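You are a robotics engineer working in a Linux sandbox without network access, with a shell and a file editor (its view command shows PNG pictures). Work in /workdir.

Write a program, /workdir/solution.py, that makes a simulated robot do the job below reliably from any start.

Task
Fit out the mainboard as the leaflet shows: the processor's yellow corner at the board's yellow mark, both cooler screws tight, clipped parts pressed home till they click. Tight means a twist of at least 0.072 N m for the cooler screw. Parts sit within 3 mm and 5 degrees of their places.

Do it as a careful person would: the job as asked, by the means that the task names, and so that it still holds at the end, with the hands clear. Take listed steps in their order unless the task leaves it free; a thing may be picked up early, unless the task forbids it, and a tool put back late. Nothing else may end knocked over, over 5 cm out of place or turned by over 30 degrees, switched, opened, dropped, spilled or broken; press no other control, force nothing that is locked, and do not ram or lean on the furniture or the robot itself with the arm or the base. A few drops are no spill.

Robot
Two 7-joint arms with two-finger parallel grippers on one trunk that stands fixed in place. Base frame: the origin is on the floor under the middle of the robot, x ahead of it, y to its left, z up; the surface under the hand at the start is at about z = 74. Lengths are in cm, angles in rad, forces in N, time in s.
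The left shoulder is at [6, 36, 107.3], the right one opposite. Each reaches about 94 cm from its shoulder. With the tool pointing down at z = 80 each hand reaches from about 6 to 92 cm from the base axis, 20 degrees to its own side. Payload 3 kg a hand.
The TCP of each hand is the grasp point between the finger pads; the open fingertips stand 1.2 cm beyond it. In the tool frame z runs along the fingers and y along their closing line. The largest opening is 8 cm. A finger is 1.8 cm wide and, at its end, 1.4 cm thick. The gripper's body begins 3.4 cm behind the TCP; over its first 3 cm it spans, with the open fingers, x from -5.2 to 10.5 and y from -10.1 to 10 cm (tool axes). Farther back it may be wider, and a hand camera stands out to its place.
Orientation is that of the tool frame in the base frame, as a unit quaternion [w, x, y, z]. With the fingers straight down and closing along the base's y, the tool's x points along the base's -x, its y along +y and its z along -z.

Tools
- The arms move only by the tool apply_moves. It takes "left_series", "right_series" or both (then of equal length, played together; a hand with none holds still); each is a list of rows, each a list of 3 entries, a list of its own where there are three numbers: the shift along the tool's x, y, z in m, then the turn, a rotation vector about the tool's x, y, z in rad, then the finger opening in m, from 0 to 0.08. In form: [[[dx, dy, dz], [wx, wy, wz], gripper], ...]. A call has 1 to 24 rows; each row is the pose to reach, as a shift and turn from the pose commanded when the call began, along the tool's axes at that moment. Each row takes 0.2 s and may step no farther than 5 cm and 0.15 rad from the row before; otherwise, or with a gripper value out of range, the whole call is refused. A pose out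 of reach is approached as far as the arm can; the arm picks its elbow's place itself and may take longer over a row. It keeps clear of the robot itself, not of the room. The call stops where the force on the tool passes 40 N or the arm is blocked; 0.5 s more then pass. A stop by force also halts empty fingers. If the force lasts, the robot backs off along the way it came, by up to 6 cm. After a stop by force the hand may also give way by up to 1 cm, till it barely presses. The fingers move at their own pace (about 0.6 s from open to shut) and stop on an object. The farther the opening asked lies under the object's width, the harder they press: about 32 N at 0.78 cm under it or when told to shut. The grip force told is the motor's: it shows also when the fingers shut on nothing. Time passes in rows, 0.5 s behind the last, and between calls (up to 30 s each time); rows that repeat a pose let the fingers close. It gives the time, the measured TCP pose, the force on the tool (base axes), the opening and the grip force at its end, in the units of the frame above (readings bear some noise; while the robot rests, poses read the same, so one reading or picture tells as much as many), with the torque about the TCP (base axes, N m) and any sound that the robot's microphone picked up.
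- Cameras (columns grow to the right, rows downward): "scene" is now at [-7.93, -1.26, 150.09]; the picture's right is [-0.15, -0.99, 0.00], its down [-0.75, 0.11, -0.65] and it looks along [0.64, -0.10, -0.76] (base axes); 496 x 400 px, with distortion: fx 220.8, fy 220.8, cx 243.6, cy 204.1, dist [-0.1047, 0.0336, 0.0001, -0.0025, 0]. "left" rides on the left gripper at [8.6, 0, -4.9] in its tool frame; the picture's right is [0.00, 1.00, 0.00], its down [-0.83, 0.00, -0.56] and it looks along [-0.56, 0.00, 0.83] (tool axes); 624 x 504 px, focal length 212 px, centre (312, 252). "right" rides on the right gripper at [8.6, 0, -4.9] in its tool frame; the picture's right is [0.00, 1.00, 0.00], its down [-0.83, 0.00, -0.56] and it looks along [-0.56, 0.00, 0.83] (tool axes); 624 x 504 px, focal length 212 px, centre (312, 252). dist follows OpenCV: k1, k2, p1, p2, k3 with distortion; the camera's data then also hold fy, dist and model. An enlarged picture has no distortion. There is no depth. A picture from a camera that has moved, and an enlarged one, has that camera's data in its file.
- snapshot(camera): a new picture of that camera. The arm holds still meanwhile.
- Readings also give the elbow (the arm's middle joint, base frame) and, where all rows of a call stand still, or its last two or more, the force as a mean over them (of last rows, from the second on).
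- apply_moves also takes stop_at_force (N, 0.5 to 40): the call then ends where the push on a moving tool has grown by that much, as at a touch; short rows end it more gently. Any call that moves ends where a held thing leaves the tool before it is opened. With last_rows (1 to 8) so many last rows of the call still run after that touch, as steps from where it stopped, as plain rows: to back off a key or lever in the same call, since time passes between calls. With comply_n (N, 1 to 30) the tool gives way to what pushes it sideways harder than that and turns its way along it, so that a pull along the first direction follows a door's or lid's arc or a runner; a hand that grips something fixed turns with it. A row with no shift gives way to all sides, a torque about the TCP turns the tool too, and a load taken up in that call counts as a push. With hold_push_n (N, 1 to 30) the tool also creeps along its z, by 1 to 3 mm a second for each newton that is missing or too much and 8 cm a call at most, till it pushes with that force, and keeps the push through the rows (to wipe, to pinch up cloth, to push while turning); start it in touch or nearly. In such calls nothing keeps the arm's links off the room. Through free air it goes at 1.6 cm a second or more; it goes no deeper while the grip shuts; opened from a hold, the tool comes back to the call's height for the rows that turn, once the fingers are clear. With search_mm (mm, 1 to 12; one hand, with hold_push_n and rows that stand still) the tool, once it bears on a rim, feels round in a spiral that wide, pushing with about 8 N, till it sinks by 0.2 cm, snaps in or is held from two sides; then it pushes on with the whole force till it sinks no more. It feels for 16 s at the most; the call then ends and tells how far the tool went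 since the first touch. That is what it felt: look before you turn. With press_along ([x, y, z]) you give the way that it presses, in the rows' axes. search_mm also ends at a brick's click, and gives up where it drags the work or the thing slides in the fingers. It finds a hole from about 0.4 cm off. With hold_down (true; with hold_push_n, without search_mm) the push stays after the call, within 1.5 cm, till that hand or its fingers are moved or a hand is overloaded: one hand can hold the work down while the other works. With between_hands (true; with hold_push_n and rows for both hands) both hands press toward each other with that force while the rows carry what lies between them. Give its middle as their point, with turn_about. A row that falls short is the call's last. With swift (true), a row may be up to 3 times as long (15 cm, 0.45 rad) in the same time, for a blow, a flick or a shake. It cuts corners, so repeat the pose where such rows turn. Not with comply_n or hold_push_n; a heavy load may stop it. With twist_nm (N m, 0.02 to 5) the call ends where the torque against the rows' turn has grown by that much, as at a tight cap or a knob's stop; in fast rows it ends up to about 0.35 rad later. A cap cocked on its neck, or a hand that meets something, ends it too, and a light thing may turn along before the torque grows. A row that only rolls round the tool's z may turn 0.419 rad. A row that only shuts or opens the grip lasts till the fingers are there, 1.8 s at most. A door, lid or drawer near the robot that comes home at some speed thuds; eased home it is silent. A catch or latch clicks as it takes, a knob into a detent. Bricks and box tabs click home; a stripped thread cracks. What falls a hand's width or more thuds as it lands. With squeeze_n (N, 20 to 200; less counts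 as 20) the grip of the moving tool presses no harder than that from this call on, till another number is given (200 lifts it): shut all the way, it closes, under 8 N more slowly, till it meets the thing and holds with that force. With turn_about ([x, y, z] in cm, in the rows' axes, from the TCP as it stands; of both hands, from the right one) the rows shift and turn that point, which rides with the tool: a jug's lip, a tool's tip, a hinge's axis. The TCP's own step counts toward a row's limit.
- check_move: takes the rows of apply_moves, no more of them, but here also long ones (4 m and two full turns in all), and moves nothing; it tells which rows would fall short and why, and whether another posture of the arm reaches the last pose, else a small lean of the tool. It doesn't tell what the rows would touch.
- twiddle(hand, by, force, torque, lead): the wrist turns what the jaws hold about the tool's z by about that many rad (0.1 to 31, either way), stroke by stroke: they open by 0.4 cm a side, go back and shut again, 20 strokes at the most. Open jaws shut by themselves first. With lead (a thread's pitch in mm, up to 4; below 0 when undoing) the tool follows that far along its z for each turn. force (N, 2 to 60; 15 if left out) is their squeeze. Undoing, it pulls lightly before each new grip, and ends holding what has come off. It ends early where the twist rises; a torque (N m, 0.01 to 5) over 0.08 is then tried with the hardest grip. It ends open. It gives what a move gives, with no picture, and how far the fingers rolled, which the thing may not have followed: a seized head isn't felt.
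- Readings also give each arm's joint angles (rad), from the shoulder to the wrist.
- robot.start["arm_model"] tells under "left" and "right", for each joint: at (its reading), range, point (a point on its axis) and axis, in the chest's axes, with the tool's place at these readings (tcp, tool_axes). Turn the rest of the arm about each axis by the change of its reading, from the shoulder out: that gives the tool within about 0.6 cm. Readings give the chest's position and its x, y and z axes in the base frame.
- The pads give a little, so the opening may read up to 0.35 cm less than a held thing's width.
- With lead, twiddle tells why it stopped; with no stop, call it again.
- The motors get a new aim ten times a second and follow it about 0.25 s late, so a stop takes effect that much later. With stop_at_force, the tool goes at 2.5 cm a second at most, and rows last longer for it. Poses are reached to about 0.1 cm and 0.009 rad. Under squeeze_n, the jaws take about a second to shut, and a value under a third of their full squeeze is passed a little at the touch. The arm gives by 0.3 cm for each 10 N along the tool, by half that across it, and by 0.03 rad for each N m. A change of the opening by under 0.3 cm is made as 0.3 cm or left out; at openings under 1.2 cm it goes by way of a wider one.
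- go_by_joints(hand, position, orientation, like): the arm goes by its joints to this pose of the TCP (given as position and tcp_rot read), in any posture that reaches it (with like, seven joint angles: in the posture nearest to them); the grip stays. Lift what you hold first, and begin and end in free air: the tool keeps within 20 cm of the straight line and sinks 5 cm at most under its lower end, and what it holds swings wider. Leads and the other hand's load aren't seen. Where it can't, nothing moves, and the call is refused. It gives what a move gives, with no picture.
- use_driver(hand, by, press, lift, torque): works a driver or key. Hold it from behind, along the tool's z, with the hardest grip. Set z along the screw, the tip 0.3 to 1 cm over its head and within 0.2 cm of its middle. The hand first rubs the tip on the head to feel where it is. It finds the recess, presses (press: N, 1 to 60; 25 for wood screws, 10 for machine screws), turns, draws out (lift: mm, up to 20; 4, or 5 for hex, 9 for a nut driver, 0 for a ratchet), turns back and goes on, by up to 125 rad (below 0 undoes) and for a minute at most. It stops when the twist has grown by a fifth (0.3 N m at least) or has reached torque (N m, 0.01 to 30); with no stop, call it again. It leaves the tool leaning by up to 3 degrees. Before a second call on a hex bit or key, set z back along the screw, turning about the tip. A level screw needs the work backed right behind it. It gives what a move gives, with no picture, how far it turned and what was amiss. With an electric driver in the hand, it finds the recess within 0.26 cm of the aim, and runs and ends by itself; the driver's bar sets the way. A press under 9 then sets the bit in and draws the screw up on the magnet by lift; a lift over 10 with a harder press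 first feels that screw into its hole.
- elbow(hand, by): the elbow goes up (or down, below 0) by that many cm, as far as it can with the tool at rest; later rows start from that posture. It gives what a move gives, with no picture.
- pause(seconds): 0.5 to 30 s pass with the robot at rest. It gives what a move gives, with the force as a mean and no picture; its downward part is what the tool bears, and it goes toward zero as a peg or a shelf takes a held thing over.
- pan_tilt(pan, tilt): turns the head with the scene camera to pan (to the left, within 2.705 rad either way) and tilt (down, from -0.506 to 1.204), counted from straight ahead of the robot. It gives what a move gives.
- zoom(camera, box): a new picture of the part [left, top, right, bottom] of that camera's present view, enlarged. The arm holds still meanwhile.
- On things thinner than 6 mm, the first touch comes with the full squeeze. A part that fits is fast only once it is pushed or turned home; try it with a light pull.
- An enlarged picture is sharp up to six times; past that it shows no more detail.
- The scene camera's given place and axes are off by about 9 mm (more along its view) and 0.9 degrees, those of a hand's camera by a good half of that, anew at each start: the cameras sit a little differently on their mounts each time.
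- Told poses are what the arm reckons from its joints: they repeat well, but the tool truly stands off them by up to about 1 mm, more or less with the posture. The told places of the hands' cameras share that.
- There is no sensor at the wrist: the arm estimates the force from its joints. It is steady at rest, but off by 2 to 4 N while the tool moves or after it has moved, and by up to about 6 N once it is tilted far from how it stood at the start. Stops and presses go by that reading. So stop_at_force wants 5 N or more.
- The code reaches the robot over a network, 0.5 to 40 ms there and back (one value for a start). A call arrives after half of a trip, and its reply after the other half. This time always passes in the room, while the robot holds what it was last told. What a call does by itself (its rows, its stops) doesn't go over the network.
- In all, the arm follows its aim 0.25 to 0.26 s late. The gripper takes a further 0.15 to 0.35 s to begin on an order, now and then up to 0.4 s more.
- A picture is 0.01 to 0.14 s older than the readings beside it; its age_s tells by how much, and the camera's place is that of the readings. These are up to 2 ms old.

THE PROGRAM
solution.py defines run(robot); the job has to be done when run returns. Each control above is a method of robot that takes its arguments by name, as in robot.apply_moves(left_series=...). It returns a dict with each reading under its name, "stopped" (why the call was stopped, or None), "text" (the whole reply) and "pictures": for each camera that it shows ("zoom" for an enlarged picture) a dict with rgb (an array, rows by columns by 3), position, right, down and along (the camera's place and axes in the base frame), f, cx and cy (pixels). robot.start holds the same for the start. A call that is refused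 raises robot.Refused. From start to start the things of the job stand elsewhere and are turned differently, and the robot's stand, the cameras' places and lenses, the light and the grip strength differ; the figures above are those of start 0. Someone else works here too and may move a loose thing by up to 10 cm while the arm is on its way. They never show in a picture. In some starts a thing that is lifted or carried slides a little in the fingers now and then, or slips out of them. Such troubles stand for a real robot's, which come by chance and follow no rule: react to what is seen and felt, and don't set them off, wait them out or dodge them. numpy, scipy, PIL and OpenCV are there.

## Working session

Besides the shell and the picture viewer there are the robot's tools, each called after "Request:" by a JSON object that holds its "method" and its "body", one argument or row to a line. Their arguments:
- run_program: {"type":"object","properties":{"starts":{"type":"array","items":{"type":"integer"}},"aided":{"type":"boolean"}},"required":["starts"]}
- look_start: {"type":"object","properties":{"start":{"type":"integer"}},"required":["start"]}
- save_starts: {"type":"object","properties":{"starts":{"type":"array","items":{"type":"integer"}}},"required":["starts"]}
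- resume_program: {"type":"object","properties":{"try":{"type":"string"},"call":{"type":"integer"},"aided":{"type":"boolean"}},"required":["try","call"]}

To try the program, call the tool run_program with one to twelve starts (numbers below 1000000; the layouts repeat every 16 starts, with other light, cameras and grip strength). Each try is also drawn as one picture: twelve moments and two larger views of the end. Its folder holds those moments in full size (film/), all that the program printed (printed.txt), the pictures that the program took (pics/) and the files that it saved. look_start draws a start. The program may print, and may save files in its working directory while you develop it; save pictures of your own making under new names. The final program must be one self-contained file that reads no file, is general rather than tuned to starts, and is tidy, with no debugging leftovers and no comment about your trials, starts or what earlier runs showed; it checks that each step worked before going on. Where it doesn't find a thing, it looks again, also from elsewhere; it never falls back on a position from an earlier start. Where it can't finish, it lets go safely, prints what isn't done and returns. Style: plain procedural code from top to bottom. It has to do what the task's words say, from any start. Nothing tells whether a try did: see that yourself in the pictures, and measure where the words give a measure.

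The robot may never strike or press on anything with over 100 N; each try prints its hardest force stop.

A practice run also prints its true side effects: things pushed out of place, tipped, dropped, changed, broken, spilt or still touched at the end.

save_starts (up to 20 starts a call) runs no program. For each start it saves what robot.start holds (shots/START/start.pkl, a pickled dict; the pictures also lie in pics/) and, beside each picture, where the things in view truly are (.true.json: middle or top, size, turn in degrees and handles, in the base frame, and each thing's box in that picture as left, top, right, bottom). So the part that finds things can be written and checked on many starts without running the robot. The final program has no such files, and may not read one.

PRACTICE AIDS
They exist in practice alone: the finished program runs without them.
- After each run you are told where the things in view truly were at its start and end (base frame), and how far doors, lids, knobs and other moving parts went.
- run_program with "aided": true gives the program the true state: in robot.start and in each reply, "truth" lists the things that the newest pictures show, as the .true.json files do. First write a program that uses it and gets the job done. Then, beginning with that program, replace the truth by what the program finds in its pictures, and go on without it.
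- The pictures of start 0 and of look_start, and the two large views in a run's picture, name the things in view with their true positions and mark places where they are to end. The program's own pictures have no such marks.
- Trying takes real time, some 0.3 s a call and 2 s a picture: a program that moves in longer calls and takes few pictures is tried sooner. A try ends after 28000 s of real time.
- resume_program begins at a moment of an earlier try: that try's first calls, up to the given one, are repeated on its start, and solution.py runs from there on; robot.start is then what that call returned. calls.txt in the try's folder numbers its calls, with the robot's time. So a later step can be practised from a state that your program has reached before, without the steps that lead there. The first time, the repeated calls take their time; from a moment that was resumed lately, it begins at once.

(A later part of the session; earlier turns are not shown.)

```bash
cd /workdir; wc -l src/*
```

```text
   85 src/a_base.py
  225 src/b_models.py
   69 src/c1_arm.py
   62 src/c2_clear.py
  223 src/c_move.py
  342 src/d_see.py
   60 src/e_look.py
  204 src/f_find.py
  141 src/f_locate.py
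  230 src/g_plan.py
  160 src/h_hold.py
  157 src/i_fit.py
   76 src/j_screws.py
   15 src/k_run.py
 2049 total
```

```bash
cd /workdir; cat src/a_base.py src/b_models.py
```

```text
"""Fits out the mainboard: processor, frame, heat sinks, cooler, screws, fan, memory and cards.

Lengths are in cm and poses are 4 x 4 matrices in the base frame. Every thing has a model made of
coloured boxes, which is matched to the hand cameras' pictures and is used to keep the hands clear.
"""
from types import SimpleNamespace

import cv2
import numpy as np
from scipy.optimize import least_squares
from scipy.spatial import cKDTree
from scipy.spatial.transform import Rotation

HANDS = ("left", "right")
TABLE = 74.0
S = SimpleNamespace()  # all that is known about the robot and the things


class Trouble(Exception):
    """A step did not work."""


class NoWay(Trouble):
    """A hand cannot get somewhere."""


# ---------------------------------------------------------------- poses

def shift(x=0.0, y=0.0, z=0.0):
    pose = np.eye(4)
    pose[:3, 3] = x, y, z
    return pose


def spin(vector):
    pose = np.eye(4)
    pose[:3, :3] = cv2.Rodrigues(np.array(vector, float))[0]
    return pose


def turn(axis, degrees):
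    return spin(np.eye(3)["xyz".index(axis)] * np.radians(degrees))


def flat(x, y, z, yaw):
    return shift(x, y, z) @ turn("z", yaw)


def nudge(six):
    """The pose of a shift and a rotation vector."""
    return shift(*six[:3]) @ spin(six[3:6])


def inverse(pose):
    return np.linalg.inv(pose)


def apply(pose, points):
    return np.asarray(points, float) @ pose[:3, :3].T + pose[:3, 3]


def rotation_vector(pose):
    return Rotation.from_matrix(pose[..., :3, :3]).as_rotvec()


def apart(a, b):
    """The distance and the angle in degrees between two poses."""
    step = inverse(a) @ b
    return np.linalg.norm(step[:3, 3]), np.degrees(np.linalg.norm(rotation_vector(step)))


def heading(pose):
    return np.degrees(np.arctan2(pose[1, 0], pose[0, 0]))


def unit(vectors):
    return vectors / (np.linalg.norm(vectors, axis=-1, keepdims=True) + 1e-12)


def raised(pose, height):
    return shift(z=height) @ pose


DOWN = turn("y", 180)  # fingers down, camera on the robot's side


# ---------------------------------------------------------------- the things

FIN = 0.06  # half the thickness of a cooling fin


def box(colour, x, y, z, corner=0.0):
    """An upright box with rounded corners; a single number stands for the range -x to x."""
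    low, high = np.transpose([r if isinstance(r, tuple) else (-r, r) for r in (x, y, z)])
    return [(colour, (low + high) / 2, (high - low) / 2, corner)]


def rod(colour, radius, bottom, top):
    return box(colour, radius, radius, (bottom, top), radius)


def spot(colour, radius, z):
    """A hole or a round patch in a top face."""
    return rod(colour, radius, z, z + 0.002)


def at(boxes, xs, ys):
    return [(colour, middle + [x, y, 0], half, corner) for x in np.atleast_1d(xs) for y in np.atleast_1d(ys)
            for colour, middle, half, corner in boxes]


def finned(colour, half_x, half_y, count, fins, top, holes):
    """A heat sink: a plate with two holes and a row of fins that run along y."""
    return (box(colour, half_x, half_y, (0, 0.3), 0.2) + at(spot(None, 0.18, 0.3), *holes)
            + at(box(colour, FIN, fins[1], (0.3, top)), np.linspace(-1, 1, count) * (fins[0] - FIN), 0))


def slot(x, y, half_x, half_y):
    return at(box("white", half_x, half_y, (0, 0.7)), x, y)


SHAPES = {
    "board": (
        box("dark", 12.6, 11.1, (-1.6, -1.1)) + box("dark", 11.5, 10, (-0.16, 0))
        + at(box("dark", 2.27, 2.27, (0, 0.3)) + box("gold", 1.7, 1.7, (0.3, 0.302)), -1.4, 4)
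        + slot((6.6, 9), 2.8, 0.36, 6.925) + slot(-3.2, -4.4, 4.525, 0.36) + slot(-6.35, -8.8, 1.375, 0.36)
        + at(box(None, 0.7, 0.85, (0, 1.4)), -10.9, (7.6, 2.8, -1.8))
        + at(box(None, 0.7, 0.85, (0, 2.5)), -10.9, (5.2, 0.4))
        + at(box("dark", 0.48, 2.6, (0, 1.25)), 10.8, 2.4) + at(box("dark", 1.3, 0.3, (0, 0.65)), 2, -9.3)
        + at(rod(None, 0.3, 0, 0.7), -6.9, (7.5, 6.6, 2.1, 1.2)) + at(rod(None, 0.3, 0, 0.7), (3.2, 4.1), 8.8)
        + at(rod(None, 0.3, 0, 0.7), (-2, -1.1, -0.2), -9.3) + at(rod(None, 0.92, 0, 0.35), 2.8, -7.6)
        + at(rod(None, 0.5, 0, 0.96), (-6.1, 3.3), 4)
        + at(rod(None, 0.15, 0, 1.9), 2.3, 5.2) + at(rod(None, 0.15, 0, 1.9), -5.1, 2.8)
        + at(rod(None, 0.15, 0, 0.85), -8.6, (1.7, 7.1)) + at(rod(None, 0.15, 0, 0.85), (-4.2, 1.4), 8.8)
        + at(rod(None, 0.15, 0, 0.85), (-7, -0.2), -1.4) + at(rod(None, 0.15, 0, 0.85), (6.3, 9.7), -6.8)),
    "processor": box("green", 1.875, 1.875, (0, 0.12)) + box(None, 1.575, 1.575, (0.12, 0.44)),
    "frame": (at(box("red", 2.89, 0.262, (0, 0.7)), 0, (-2.628, 2.628))
              + at(box("red", 0.262, 2.89, (0, 0.7)), (-2.628, 2.628), 0)),
    "low sink": finned("green", 3.3, 0.8, 14, (2.4, 0.8), 1.5, ((-2.8, 2.8), 0)),
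    "tall sink": finned("blue", 1.1, 3.2, 6, (1.1, 2.3), 2.2, (0, (-2.7, 2.7))),
    "drive sink": finned("gold", 3.9, 1.1, 17, (3, 1.1), 1.0, ((-3.4, 3.4), 0)),
    "chipset sink": finned("purple", 2.2, 1.8, 7, (1.3, 1.8), 1.2, ((-1.7, 1.7), 0)),
    "cooler": (
        box(None, 1.7, 1.7, (0, 0.28)) + box("grey", 5.4, 1.7, (0.28, 0.58), 0.2)
        + box("grey", 2.9, 2.9, (0.58, 0.93))
        + at(box("busy", FIN, 2.9, (0.93, 3)), np.linspace(-2.84, 2.84, 19), 0)
        + at(rod(None, 0.15, 3, 3.6), (-2.5, 2.5), (-2.5, 2.5)) + at(spot(None, 0.27, 0.58), (-4.7, 4.7), 0)
        + at(spot(None, 0.18, 0.58), 3.7, 1.2) + at(spot(None, 0.18, 0.58), -3.7, -1.2)),
    "fan": (box("white", 3, 3, (0, 1.5), 0.3) + spot("brown", 2.82, 1.5) + spot(None, 1.05, 1.502)
            + at(spot(None, 0.18, 1.5), (-2.5, 2.5), (-2.5, 2.5))),
    "screw": rod("busy", 0.16, 0, 0.1) + rod("busy", 0.225, 0.1, 1) + rod("busy", 0.45, 1, 1.33)
             + rod("busy", 0.36, 1.33, 1.4),
    "memory": (box("gold", 0.07, 6.665, (0, 0.55)) + box("teal", 0.33, 6.55, (0.55, 3.33))
               + box("white", 0.29, (-5.85, 4.5), (3.33, 3.42)) + box("orange", 0.35, (4.5, 6.5), (2, 3.5))),
    "network card": (
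        box("gold", 1.11, 0.08, (0, 0.56)) + box("green", (-2.54, 4.5), 0.08, (0.56, 5))
        + box(None, (-2.66, -2.54), (-1.3, 0.1), (0.46, 6)) + box("dark", (0.5, 3.07), (-0.68, -0.08), (1.6, 4.2))
        + box(None, (-2.45, -0.64), (-0.68, -0.08), (2.35, 3.97))),
    "video card": (
        box("gold", 4.26, 0.08, (0, 0.54)) + box("dark", (-5.71, 9.29), 0.08, (0.54, 6.33))
        + box("red", (-5.45, 9), (-1.93, -0.08), (0.82, 6.1))
        + box(None, (-5.83, -5.71), (-2.05, 0.08), (0.2, 6.75))),
    "rest": box("orange", 2.8, 2.8, (0, 0.4)) + box(None, 1.3, 1.3, (0.4, 1.5)),
    "block": box("orange", 4, 1.8, (0, 1.4), 0.2) + at(spot(None, 0.245, 1.4), (-1.8, 1.8), 0),
    "holder": (
        box("white", 8.77, 11.75, (0, 0.58))
        + at(box("white", 0.6, 0.23, (0.58, 2.8)), (-4, 4), (6.35, 9))
        + at(box("white", 0.5, 0.9, (0.58, 1.4)), (-4, 4), 7.5)
        + at(box("white", 0.6, 0.23, (0.58, 2.8)), (-2.4, 2), (-0.35, 1.05))
        + at(box("white", 0.65, 0.23, (0.58, 2.2)), (-5.4, 3.4), (-11.02, -9.78, -6.62, -5.38))),
    "leaflet": box("paper", (0, 0.3), 21, (0, 30)),
    "stand": (box("wood", 9.5, 3.5, (0, 6.9), 0.4) + at(spot(None, 0.45, 6.9), 4.2, 0)
              + at(rod("blue", 1.35, 9.5, 19.4), -4.2, 0)),
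    "driver": (rod(None, 0.08, 0, 0.7) + rod(None, 0.3, 0.7, 9.3) + rod("dark", 1.4, 9.3, 11.5)
               + box("red", 0.4, (-3.05, 0), (9.8, 10.55)) + box("orange", 2.1, 2.1, (11.5, 21.7), 0.6)
               + at(box("dark", 0.015, 1.28, (12.57, 18.97)), (-2.1, 2.1), 0)),
}

# The gold dots that are printed on the board, in tenths of a mm.
DOTS = np.array([pair.split(",") + [0] for pair in """
@DOTS@
    """.split()], float) / 100


def within(points, boxes):
    """Which points lie in one of the boxes."""
    _, middles, halves, corners = map(np.array, zip(*boxes))
    beyond = np.abs(points[:, None] - middles) - halves
    sideways = np.linalg.norm(np.maximum(beyond[..., :2] + corners[:, None], 0), axis=-1)
    return ((sideways <= corners) & (beyond[..., 2] < 0)).any(1)


def spaced(half, step):
    count = max(1, round(2 * half / step))
    return ((np.arange(count) + 0.5) / count * 2 - 1) * half


def samples_of(middle, half, corner, step):
    """Points on a box's edges, as (point, normal, other normal, rounded), and on its faces, with normals."""
    rim, edges, faces, up = [], [], [], np.eye(3)[2]
    for quarter in range(4):
        sign = np.array([(1, 1), (-1, 1), (-1, -1), (1, -1)][quarter] + (0,))
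        out, onward = turn("z", 90 * quarter)[:3, :2].T
        straight = half @ np.abs(onward) - corner
        rim += [(out * half + onward * s, out) for s in spaced(straight, step) if straight > 1e-6]
        pivot = sign * (half - corner)
        if corner:
            normals = [out * np.cos(a) + onward * np.sin(a) for a in np.linspace(0, np.pi / 2, 7)]
            rim += [(pivot + corner * unit(a + b), unit(a + b)) for a, b in zip(normals, normals[1:])]
            uprights = [(pivot + corner * unit(a + b), a, b, True) for a, b in zip(normals, normals[1:])]
        else:
            uprights = [(pivot, out, onward, False)]
        edges += [(p + z * up, a, b, rounded) for p, a, b, rounded in uprights
                  for z in spaced(half[2], step) if half[2] > 0.07]
    for side in (up, -up) if half[2] > 0.01 else (up,):
        edges += [(p + side * half, side, normal, False) for p, normal in rim]
        faces += [(np.array([x, y, side[2] * half[2]]), side) for x in spaced(half[0], step)
                  for y in spaced(half[1], step)
                  if np.hypot(*np.maximum(np.abs([x, y]) - half[:2] + corner, 0)) <= corner]
    faces += [(p + z * up, normal) for p, normal in rim for z in spaced(half[2], step) if half[2] > 0.01]
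    return [(middle + p, *rest) for p, *rest in edges], [(middle + p, normal) for p, normal in faces]


def build_model(boxes):
    """The outer edges, coloured faces and solid boxes of a shape."""
    solids = [b for b in boxes if b[2][2] > 0.01]
    low = np.min([middle - half for _, middle, half, _ in solids], 0)
    high = np.max([middle + half for _, middle, half, _ in solids], 0)
    radius = np.linalg.norm(high - low) / 2
    edges, faces, random = [], [], np.random.default_rng(0)
    outer_fin = max(middle[0] * (abs(half[0] - FIN) < 1e-6) for _, middle, half, _ in boxes)
    for colour, middle, half, corner in boxes:
        on_edges, on_faces = samples_of(middle, half, corner, max(0.06, radius / 30))
        inner_fin = abs(half[0] - FIN) < 1e-6 and abs(middle[0]) < outer_fin - 0.01  # easily taken for the next one
        edges += [(*edge, half[2] > 0.01) for edge in on_edges if not inner_fin or random.random() < 0.15]
        faces += [(p, normal, COLOURS.index(colour)) for p, normal in on_faces if colour]
    point, one, other, rounded, solid = map(np.array, zip(*edges))
    buried = within(point + 0.01 * unit(one + other), solids)
    for a, b in ((one, other), (other, one)):
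        buried |= within(point + 0.01 * (a - b), solids) & solid & ~rounded
    model = SimpleNamespace(middle=(low + high) / 2, half=(high - low) / 2, radius=radius)
    model.edge, model.one, model.other, model.rounded = (a[~buried] for a in (point, one, other, rounded))
    model.tangent = unit(np.cross(model.one, model.other))
    point, normal, colour = map(np.array, zip(*faces))
    bare = ~within(point + 0.001 * normal, boxes)
    model.face, model.normal, model.colour = point[bare], normal[bare], colour[bare]
    model.boxes = (np.array([shift(*b[1]) for b in solids]), np.array([b[2] for b in solids]))
    model.cores = (model.boxes[0], np.array([b[2] - 0.3 * b[3] * np.array([1, 1, 0]) for b in solids]))
    add_sketch(model)
    return model


def add_sketch(model):
    """Adds a few of the model's points, and from which of the SIGHTS each one can be seen."""
    random = np.random.default_rng(0)
    edges = random.permutation(len(model.edge))[:1500]
    faces = random.permutation(len(model.face))[:1000]
    eyes = model.middle + SIGHTS * (15 + 2 * model.radius)
    edges_seen = np.array([visible_edges(model, eye, model.cores, edges) for eye in eyes])
    faces_seen = np.array([visible_faces(model, eye, model.cores, faces) for eye in eyes])
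    model.sketch = [(edges[np.argsort(~e, kind="stable")[:min(e.sum(), 160)]],
                     faces[np.argsort(~f, kind="stable")[:min(f.sum(), 100)]])
                    for e, f in zip(edges_seen, faces_seen)]


def covered(points, eye, boxes):
    """Which points are hidden from the eye by one of the boxes, given as poses and half sizes."""
    poses, halves = boxes
    hidden = np.zeros(len(points), bool)
    for pose, half in zip(poses, halves):
        start = (points - pose[:3, 3]) @ pose[:3, :3]
        way = (eye - pose[:3, 3]) @ pose[:3, :3] - start + 1e-9
        a, b = (-half - start) / way, (half - start) / way
        enter, leave = np.minimum(a, b).max(1), np.maximum(a, b).min(1)
        hidden |= (enter < leave) & (leave > 0) & (enter < 1)
    return hidden


def visible_edges(model, eye, boxes, chosen=slice(None)):
    point, one, other = model.edge[chosen], model.one[chosen], model.other[chosen]
    a, b = ((eye - point) * one).sum(1) > 0, ((eye - point) * other).sum(1) > 0
    seen = np.where(model.rounded[chosen], a != b, a | b)
    seen[seen] = ~covered((point + 0.015 * (one + other))[seen], eye, boxes)
    return seen


def visible_faces(model, eye, boxes, chosen=slice(None)):
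    point, normal = model.face[chosen], model.normal[chosen]
    facing = (unit(eye - point) * normal).sum(1)
    seen = facing > np.random.default_rng(0).random(len(point))  # slanted faces count less
    seen[seen] = ~covered((point + 0.01 * normal)[seen], eye, boxes)
    return seen


def sphere_points(count):
    z = spaced(1, 2 / count)
    angle = np.arange(count) * np.pi * (3 - np.sqrt(5))
    return np.column_stack([np.sqrt(1 - z * z) * np.cos(angle), np.sqrt(1 - z * z) * np.sin(angle), z])


SIGHTS = sphere_points(120)
HUES = dict(red=2, orange=20, brown=25, wood=35, gold=43, green=128, teal=173, blue=-137, purple=-94)
COLOURS = list(HUES) + ["dark", "white", "paper", "grey", "busy"]


def model_of(name):
    kind = name.rstrip(" 12")
    if kind not in S.models:
        S.models[kind] = build_model(SHAPES[kind])
    return S.models[kind]
```

```bash
cd /workdir; cat src/c1_arm.py src/c2_clear.py src/c_move.py
```

```text
# ---------------------------------------------------------------- the arms

def forward(hand, angles):
    """For rows of joint angles: the tool's poses, and a point on each joint's axis, and the axes."""
    arm = S.arms[hand]
    poses, points, axes = np.tile(S.chest, (len(angles), 1, 1)), [], []
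    for point, axis, angle in zip(np.array(arm["point"]), unit(np.array(arm["axis"])), (angles - arm["at"]).T):
        points.append(poses[:, :3, :3] @ point + poses[:, :3, 3])
        axes.append(poses[:, :3, :3] @ axis)
        joint = np.tile(np.eye(4), (len(angles), 1, 1))
        joint[:, :3, :3] = Rotation.from_rotvec(angle[:, None] * axis).as_matrix()
        joint[:, :3, 3] = point - joint[:, :3, :3] @ point
        poses = poses @ joint
    end = shift(*arm["tcp"])
    end[:3, :3] = Rotation.from_matrix(np.transpose(arm["tool_axes"])).as_matrix()
    return poses @ end, np.stack(points, 1), np.stack(axes, 1)


def jacobian(poses, points, axes):
    return np.concatenate([np.cross(axes, poses[:, None, :3, 3] - points) / 50, axes], 2).transpose(0, 2, 1)


def side_of(hand):
    return 1 if hand == "left" else -1


def other_hand(hand):
    return HANDS[hand == "left"]


def shoulder(hand):
    return apply(S.chest, S.arms[hand]["point"][0])


def outward(hand, point):
    """The direction from the shoulder to the point, in degrees."""
    x, y = (np.asarray(point)[..., :2] - shoulder(hand)[:2]).T
    return np.degrees(np.arctan2(y, x))


def yaw_of(poses):
    """The tool's turn about its own z, apart from its lean; 0 with the camera on the robot's side."""
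    turned = poses[..., :3, :3] @ DOWN[:3, :3]
    return np.degrees(np.arctan2(turned[..., 1, 0] - turned[..., 0, 1], turned[..., 0, 0] + turned[..., 1, 1]))


def postures(hand, goals):
    """Joint angles with the elbow up for each goal, and how far they are from their limits (below 0: too far)."""
    goals = np.asarray(goals)
    low, high = np.transpose(S.arms[hand]["range"])
    low[3] = 0.45  # the arm is fully stretched here
    bearing = np.radians(outward(hand, goals[:, :3, 3] - 20 * goals[:, :3, 2]))
    angles = np.tile([0, 0.5, 0, 1.8, 0, 0.9, 0.0], (len(goals), 1))
    angles[:, 0] = -side_of(hand) * bearing
    angles[:, 6] = side_of(hand) * (np.radians(yaw_of(goals)) - bearing)
    for _ in range(30):
        poses, points, axes = forward(hand, angles)
        miss = np.hstack([(goals - poses)[:, :3, 3] / 50, rotation_vector(goals @ inverse(poses))])
        slopes = np.delete(jacobian(poses, points, axes), 2, 2)
        step = np.linalg.solve(slopes.transpose(0, 2, 1) @ slopes + 2e-4 * np.eye(6),
                               slopes.transpose(0, 2, 1) @ miss[..., None])[..., 0]
        angles += np.insert(step * (0.4 / np.maximum(np.abs(step).max(1), 0.4))[:, None], 2, 0, 1)
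        angles[:, :6] = angles[:, :6].clip(low[:6], high[:6])
    centre = (low[6] + high[6]) / 2
    angles[:, 6] = (angles[:, 6] - centre + np.pi) % (2 * np.pi) + centre - np.pi
    room = np.minimum(angles - low, high - angles).min(1)
    room = np.minimum(room, np.maximum(angles[:, 5] - 0.02, 0.05))  # the wrist is awkward when it is straight
    return angles, np.minimum(room, 1) - 30 * np.maximum(np.linalg.norm(miss, axis=1) - 0.001, 0) - 0.01

# ---------------------------------------------------------------- keeping clear

def hand_boxes(opening):
    """The fingers, the gripper and its camera in the tool's frame, as poses and half sizes."""
    parts = []
    for side in (-1, 1):
        for half, thick, z in ((0.9, 1.45, (-0.6, 1.2)), (1.05, 2.0, (-1.4, -0.6)), (1.05, 2.7, (-3.4, -1.4))):
            parts += at(box(None, half, thick / 2, z), 0, side * (opening + thick) / 2)
    parts += (box(None, 3.15, 10.15, (-10.5, -3.4)) + box(None, (-5.3, -3), 1.8, (-10, -4.2))
              + box(None, (6.5, 10.6), 1.6, (-9, -3.4)) + box(None, (3, 6.5), 1.8, (-10.5, -6))
              + box(None, 5, 5, (-21, -10.5)))
    return np.array([shift(*part[1]) for part in parts]), np.array([part[2] for part in parts])


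def boxes_of(name):
    return placed(model_of(name).boxes, S.things[name])


def obstacles(*left_out):
    held = [load[0] for load in S.held.values() if load]
    return joined(placed(hand_boxes(8), shift(z=-100)),
                  *[boxes_of(name) for name in S.things if name not in left_out and name not in held])


def gaps(poses, own, others, floor=TABLE):
    """For each pose, the least gap of the boxes that it carries to the others and the table, up to 3 cm."""
    moved = np.asarray(poses)[:, None] @ own[0]
    reach = (np.abs(moved[..., :3, :3]) @ own[1][..., None])[..., 0]
    least = np.minimum((moved[..., 2, 3] - reach[..., 2]).min(1) - floor, 3)
    other_reach = (np.abs(others[0][:, :3, :3]) @ others[1][..., None])[..., 0]
    near = np.ones(moved.shape[:2] + (len(other_reach),), bool)
    for k in range(3):
        near &= np.abs(moved[..., k, 3, None] - others[0][:, k, 3]) < reach[..., k, None] + other_reach[:, k] + 3
    pairs = np.argwhere(near)
    for first in range(0, len(pairs), 20000):
        pose, mine, other = pairs[first:first + 20000].T
        a, b = moved[pose, mine, :3, :3].transpose(0, 2, 1), others[0][other, :3, :3].transpose(0, 2, 1)
        axes = unit(np.concatenate([a, b, np.cross(a[:, :, None], b[:, None]).reshape(-1, 9, 3)], 1))
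        apart_ = np.abs(axes @ (moved[pose, mine, :3, 3] - others[0][other, :3, 3])[..., None])
        apart_ -= np.abs(axes @ a.transpose(0, 2, 1)) @ own[1][mine, :, None]
        apart_ -= np.abs(axes @ b.transpose(0, 2, 1)) @ others[1][other, :, None]
        apart_[np.linalg.norm(axes, axis=2) < 0.5] = -np.inf
        np.minimum.at(least, pose, apart_.max((1, 2)))
    return least


def arm_gaps(hand, angles):
    """The least gap of the wrist and the forearm to the things."""
    points = forward(hand, angles)[1]
    cube = (np.eye(4)[None], np.full((1, 3), 6.5))
    places = [shift(*(p[5] + share * (p[3] - p[5]))) for p in points for share in (0, 0.3, 0.6)]
    return gaps(places, cube, obstacles()).reshape(-1, 3).min(1)


def carried(hand):
    """The boxes of the hand and of what it holds, in the tool's frame."""
    boxes = hand_boxes(S.opening[hand] if not S.held[hand] else width(hand))
    if S.held[hand]:
        name, grip = S.held[hand]
        boxes = joined(boxes, placed((shift(*model_of(name).middle)[None], model_of(name).half[None]), grip))
    return boxes

# ---------------------------------------------------------------- moving

def call(name, **arguments):
    try:
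        reply = getattr(S.robot, name)(**arguments)
    except S.robot.Refused as refusal:
        S.aim = {hand: tool(hand) for hand in HANDS}
        raise NoWay(f"{name} was refused: {refusal}") from refusal
    S.calls += 1  #dbg
    if "left_position" in reply:
        S.reading, S.resting = reply, name == "pause"
    S.sounds += " ".join(line for line in reply["text"].splitlines() if line.startswith("heard"))
    if "heard" in reply["text"] or reply["stopped"]:  #dbg
        print("   ", name, brief(reply, arguments))  #dbg
    return reply


def rest():
    """Lets the arms come to rest."""
    if not S.resting:
        call("pause", seconds=0.5)


def tool(hand):
    w, x, y, z = S.reading[hand + "_tcp_rot"]
    pose = shift(*S.reading[hand + "_position"])
    pose[:3, :3] = Rotation.from_quat([x, y, z, w]).as_matrix()
    return pose


def joints(hand):
    return np.array(S.reading[hand + "_joint angles"], float)


def width(hand):
    return S.reading[hand + "_grip_width"]


def rows(hand, poses):
    """The rows for these poses. Tiny turns are left out, as every turn ends with an error of its own."""
    steps = inverse(S.aim[hand]) @ np.array(poses)
    turns = rotation_vector(steps)
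    turns *= np.linalg.norm(turns, axis=1).max() > 0.004
    S.aim[hand] = S.aim[hand] @ nudge(np.append(steps[-1, :3, 3], turns[-1]))
    return [[(step[:3, 3] / 100).tolist(), vector.tolist(), S.opening[hand] / 100]
            for step, vector in zip(steps, turns)]


def review_aim(hand, trust):
    """Draws the reckoning of the commanded pose toward the measured one."""
    distance, angle = apart(S.aim[hand], tool(hand))
    step = inverse(S.aim[hand]) @ tool(hand)
    shares = np.repeat([1 if distance > 0.15 else 1 - trust, 1 if angle > 0.9 else 0.25], 3)
    S.aim[hand] = S.aim[hand] @ nudge(shares * np.append(step[:3, 3], rotation_vector(step)))


def line(start, goal, step=4.0, angle=7.5):
    """The poses on the straight way from start to goal, without the first."""
    distance, degrees = apart(start, goal)
    count = max(1, int(np.ceil(max(distance / step, degrees / angle))))
    vector = rotation_vector(inverse(start) @ goal)
    way = goal[:3, 3] - start[:3, 3]
    return [shift(*way * k / count) @ start @ spin(vector * k / count) for k in range(1, count + 1)]


def follow(hand, poses, **options):
    """Moves through the poses and gives the last reply; ends early at a stop."""
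    for first in range(0, len(poses), 24):
        reply = call("apply_moves", **{hand + "_series": rows(hand, poses[first:first + 24])}, **options)
        short = apart(tool(hand), S.aim[hand])[0] > 1.5
        review_aim(hand, 0 if reply["stopped"] or "hold_push_n" in options else 0.65)
        if reply["stopped"] or short:
            break
    check_hold(hand)
    return reply


def check_hold(hand):
    """Raises Trouble if the fingers have lost what they held; it is then to be looked for under them."""
    if S.held[hand] and S.opening[hand] == 0:
        if "left the tool" in (S.reading["stopped"] or "") or S.reading[hand + "_gripper_force"] < 8:
            call("pause", seconds=1.0)
        if width(hand) < 0.08:
            (name, grip), S.held[hand] = S.held[hand], None
            S.lost[name] = tool(hand) @ grip
            del S.things[name]
            raise Trouble(f"the {name} has slipped out of the fingers")


def move(hand, goal, step=4.0, **options):
    return follow(hand, line(S.aim[hand], goal, step), **options)


def stay(hand, count=1, **options):
    return follow(hand, [S.aim[hand]] * count, **options)


def sweep(start, goal, extra, step=4.0, angle=7.0):
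    """The poses on a straight way on which yaw and lean change evenly, with extra degrees of yaw."""
    yaws = np.array([yaw_of(start), yaw_of(goal)])
    leans = [rotation_vector(pose @ inverse(turn("z", yaw) @ DOWN)) for pose, yaw in zip((start, goal), yaws)]
    change = (yaws[1] - yaws[0] + 180) % 360 - 180 + extra
    way = goal[:3, 3] - start[:3, 3]
    turning = abs(change) + np.degrees(np.linalg.norm(leans[1] - leans[0]))
    count = max(1, int(np.ceil(max(np.linalg.norm(way) / step, turning / angle))))
    return [shift(*(start[:3, 3] + k * way)) @ spin(leans[0] + k * (leans[1] - leans[0]))
            @ turn("z", yaws[0] + k * change) @ DOWN for k in np.arange(1, count + 1) / count]


def lifted(hand, pose, height, upright):
    """The pose at this height, drawn in toward the shoulder if it is far out; if upright, with less lean."""
    way = pose[:3, 3] - 20 * pose[:3, 2] - shoulder(hand)
    back = min(max(np.hypot(*way[:2]) - 70, 0), 0.7 * (height - pose[2, 3]))
    lean = rotation_vector(pose @ inverse(turn("z", yaw_of(pose)) @ DOWN))
    lean *= upright * min((height - pose[2, 3]) / 10, 1)
    return shift(*-back * unit(way[:2]), height - pose[2, 3]) @ pose @ spin(-lean @ pose[:3, :3])


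def ways_between(hand, start, goal):
    """Ways that rise from the start, cross over and sink to the goal; the plainest first."""
    base = max(start[2, 3], goal[2, 3])
    leaning = max(start[2, 2], goal[2, 2]) > -0.94
    for detour in (False, True):
        for height in [base + rise for rise in (0, 3, 7, 12, 19, 28) if base + rise < 116]:
            for upright in (False, True)[:1 + leaning]:
                first, last = lifted(hand, start, height, upright), lifted(hand, goal, height, upright)
                via = [shift(55, 22 * side_of(hand), max(height, 92)) @ DOWN] if detour else []
                for extra in (0, 360, -360):
                    way = sweep(start, first, 0, 3) if height > start[2, 3] else []
                    for a, b in zip([first] + via, via + [last]):
                        way += sweep(a, b, extra if b is last else 0)
                    way += sweep(last, goal, 0, 2.5) if height > goal[2, 3] else []
                    if len(way) < 120:
                        yield way


def route(hand, start, goal, others):
    """The lowest way to the goal that the arm can go and that keeps clear; None if there is none."""
    own = carried(hand)
    ends = gaps([start, goal], own, others)
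    for way in ways_between(hand, start, goal):
        fine = np.array([p for a, b in zip([start] + way, way) for p in line(a, b, 1.5, 4)])
        leeway = [end + 0.3 * np.linalg.norm(fine[:, :2, 3] - pose[:2, 3], axis=1) - 0.15
                  for end, pose in zip(ends, (start, goal))]
        if (gaps(fine, own, others) < np.minimum(np.min(leeway, 0), 1.5)).any():
            continue
        angles, room = postures(hand, [start] + way)
        angles[0, 6] = joints(hand)[6] if abs(angles[0, 6] - joints(hand)[6]) > 3 else angles[0, 6]
        if (room[2:] > -0.02).all() and np.abs(np.diff(angles[:, 6])).max() < 2.5 \
                and (arm_gaps(hand, angles) > 0).all():
            return way
    return None


def all_but(hand):
    """The boxes of all that this hand could run into."""
    other = other_hand(hand)
    return joined(obstacles(), placed(carried(other), tool(other)))


def unwind(hand):
    """Brings the arm back to its elbow-up posture, with the tool where it is."""
    (best,), (room,) = postures(hand, [tool(hand)])
    now, aim = joints(hand), S.aim[hand]
    best[6] += 2 * np.pi * np.round((now[6] - best[6]) / (2 * np.pi))
    if np.abs(best - now).max() < 0.45 or room < -0.1:
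        return
    way = forward(hand, np.linspace(now, best, 15))[0]
    if min(best[1], now[1]) > 0.3:
        call("elbow", hand=hand, by=30)
    elif gaps(way, carried(hand), all_but(hand)).min() > 1.5:
        x, y, z, w = Rotation.from_matrix(aim[:3, :3]).as_quat()
        try:
            call("go_by_joints", hand=hand, position=aim[:3, 3].tolist(), orientation=[w, x, y, z], like=best.tolist())
        except NoWay:
            return
    print("unwind", hand, now.round(2), best.round(2), joints(hand).round(2), six(inverse(aim) @ tool(hand)))  #dbg
    review_aim(hand, 0)


def travel(hand, goal, alone=True):
    """Takes the hand to the goal round all that is in the way; alone, the other hand is parked first."""
    if alone:
        park(other_hand(hand))
    for _ in range(3):
        way = route(hand, S.aim[hand], goal, all_but(hand))
        if way is None:
            raise NoWay(f"the {hand} hand has no clear way")
        for piece in np.array_split(way, -(-len(way) // 14)):
            unwind(hand)
            if "force" in (follow(hand, piece)["stopped"] or ""):
                S.bumped = True
                raise Trouble(f"the {hand} hand has met something")
            if apart(tool(hand), piece[-1])[0] > 1.5:
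                break
        distance, angle = apart(tool(hand), goal)
        if distance < 0.5 and angle < 1.5:
            return
        print("TRAVEL short", distance, angle, S.reading["stopped"], joints(hand))  #dbg
    raise NoWay(f"the {hand} hand does not get there")


def settle(hand, goal, tolerance=0.05):
    """Moves to a goal nearby and corrects what is left; the height matters less."""
    for _ in range(4):
        miss = (tool(hand) - goal)[:3, 3] * [1, 1, 0.6]
        if np.linalg.norm(miss) < tolerance and apart(tool(hand), goal)[1] < 9 * tolerance:
            break
        if move(hand, goal, 2.0)["stopped"]:
            break
        rest()


def set_fingers(hand, opening, **options):
    S.opening[hand] = float(np.clip(opening, 0, 8))
    return stay(hand, **options)


def park(hand):
    goal = shift(48, 52 * side_of(hand), 106) @ DOWN
    if apart(tool(hand), goal)[0] > 3:
        travel(hand, goal, alone=False)
```

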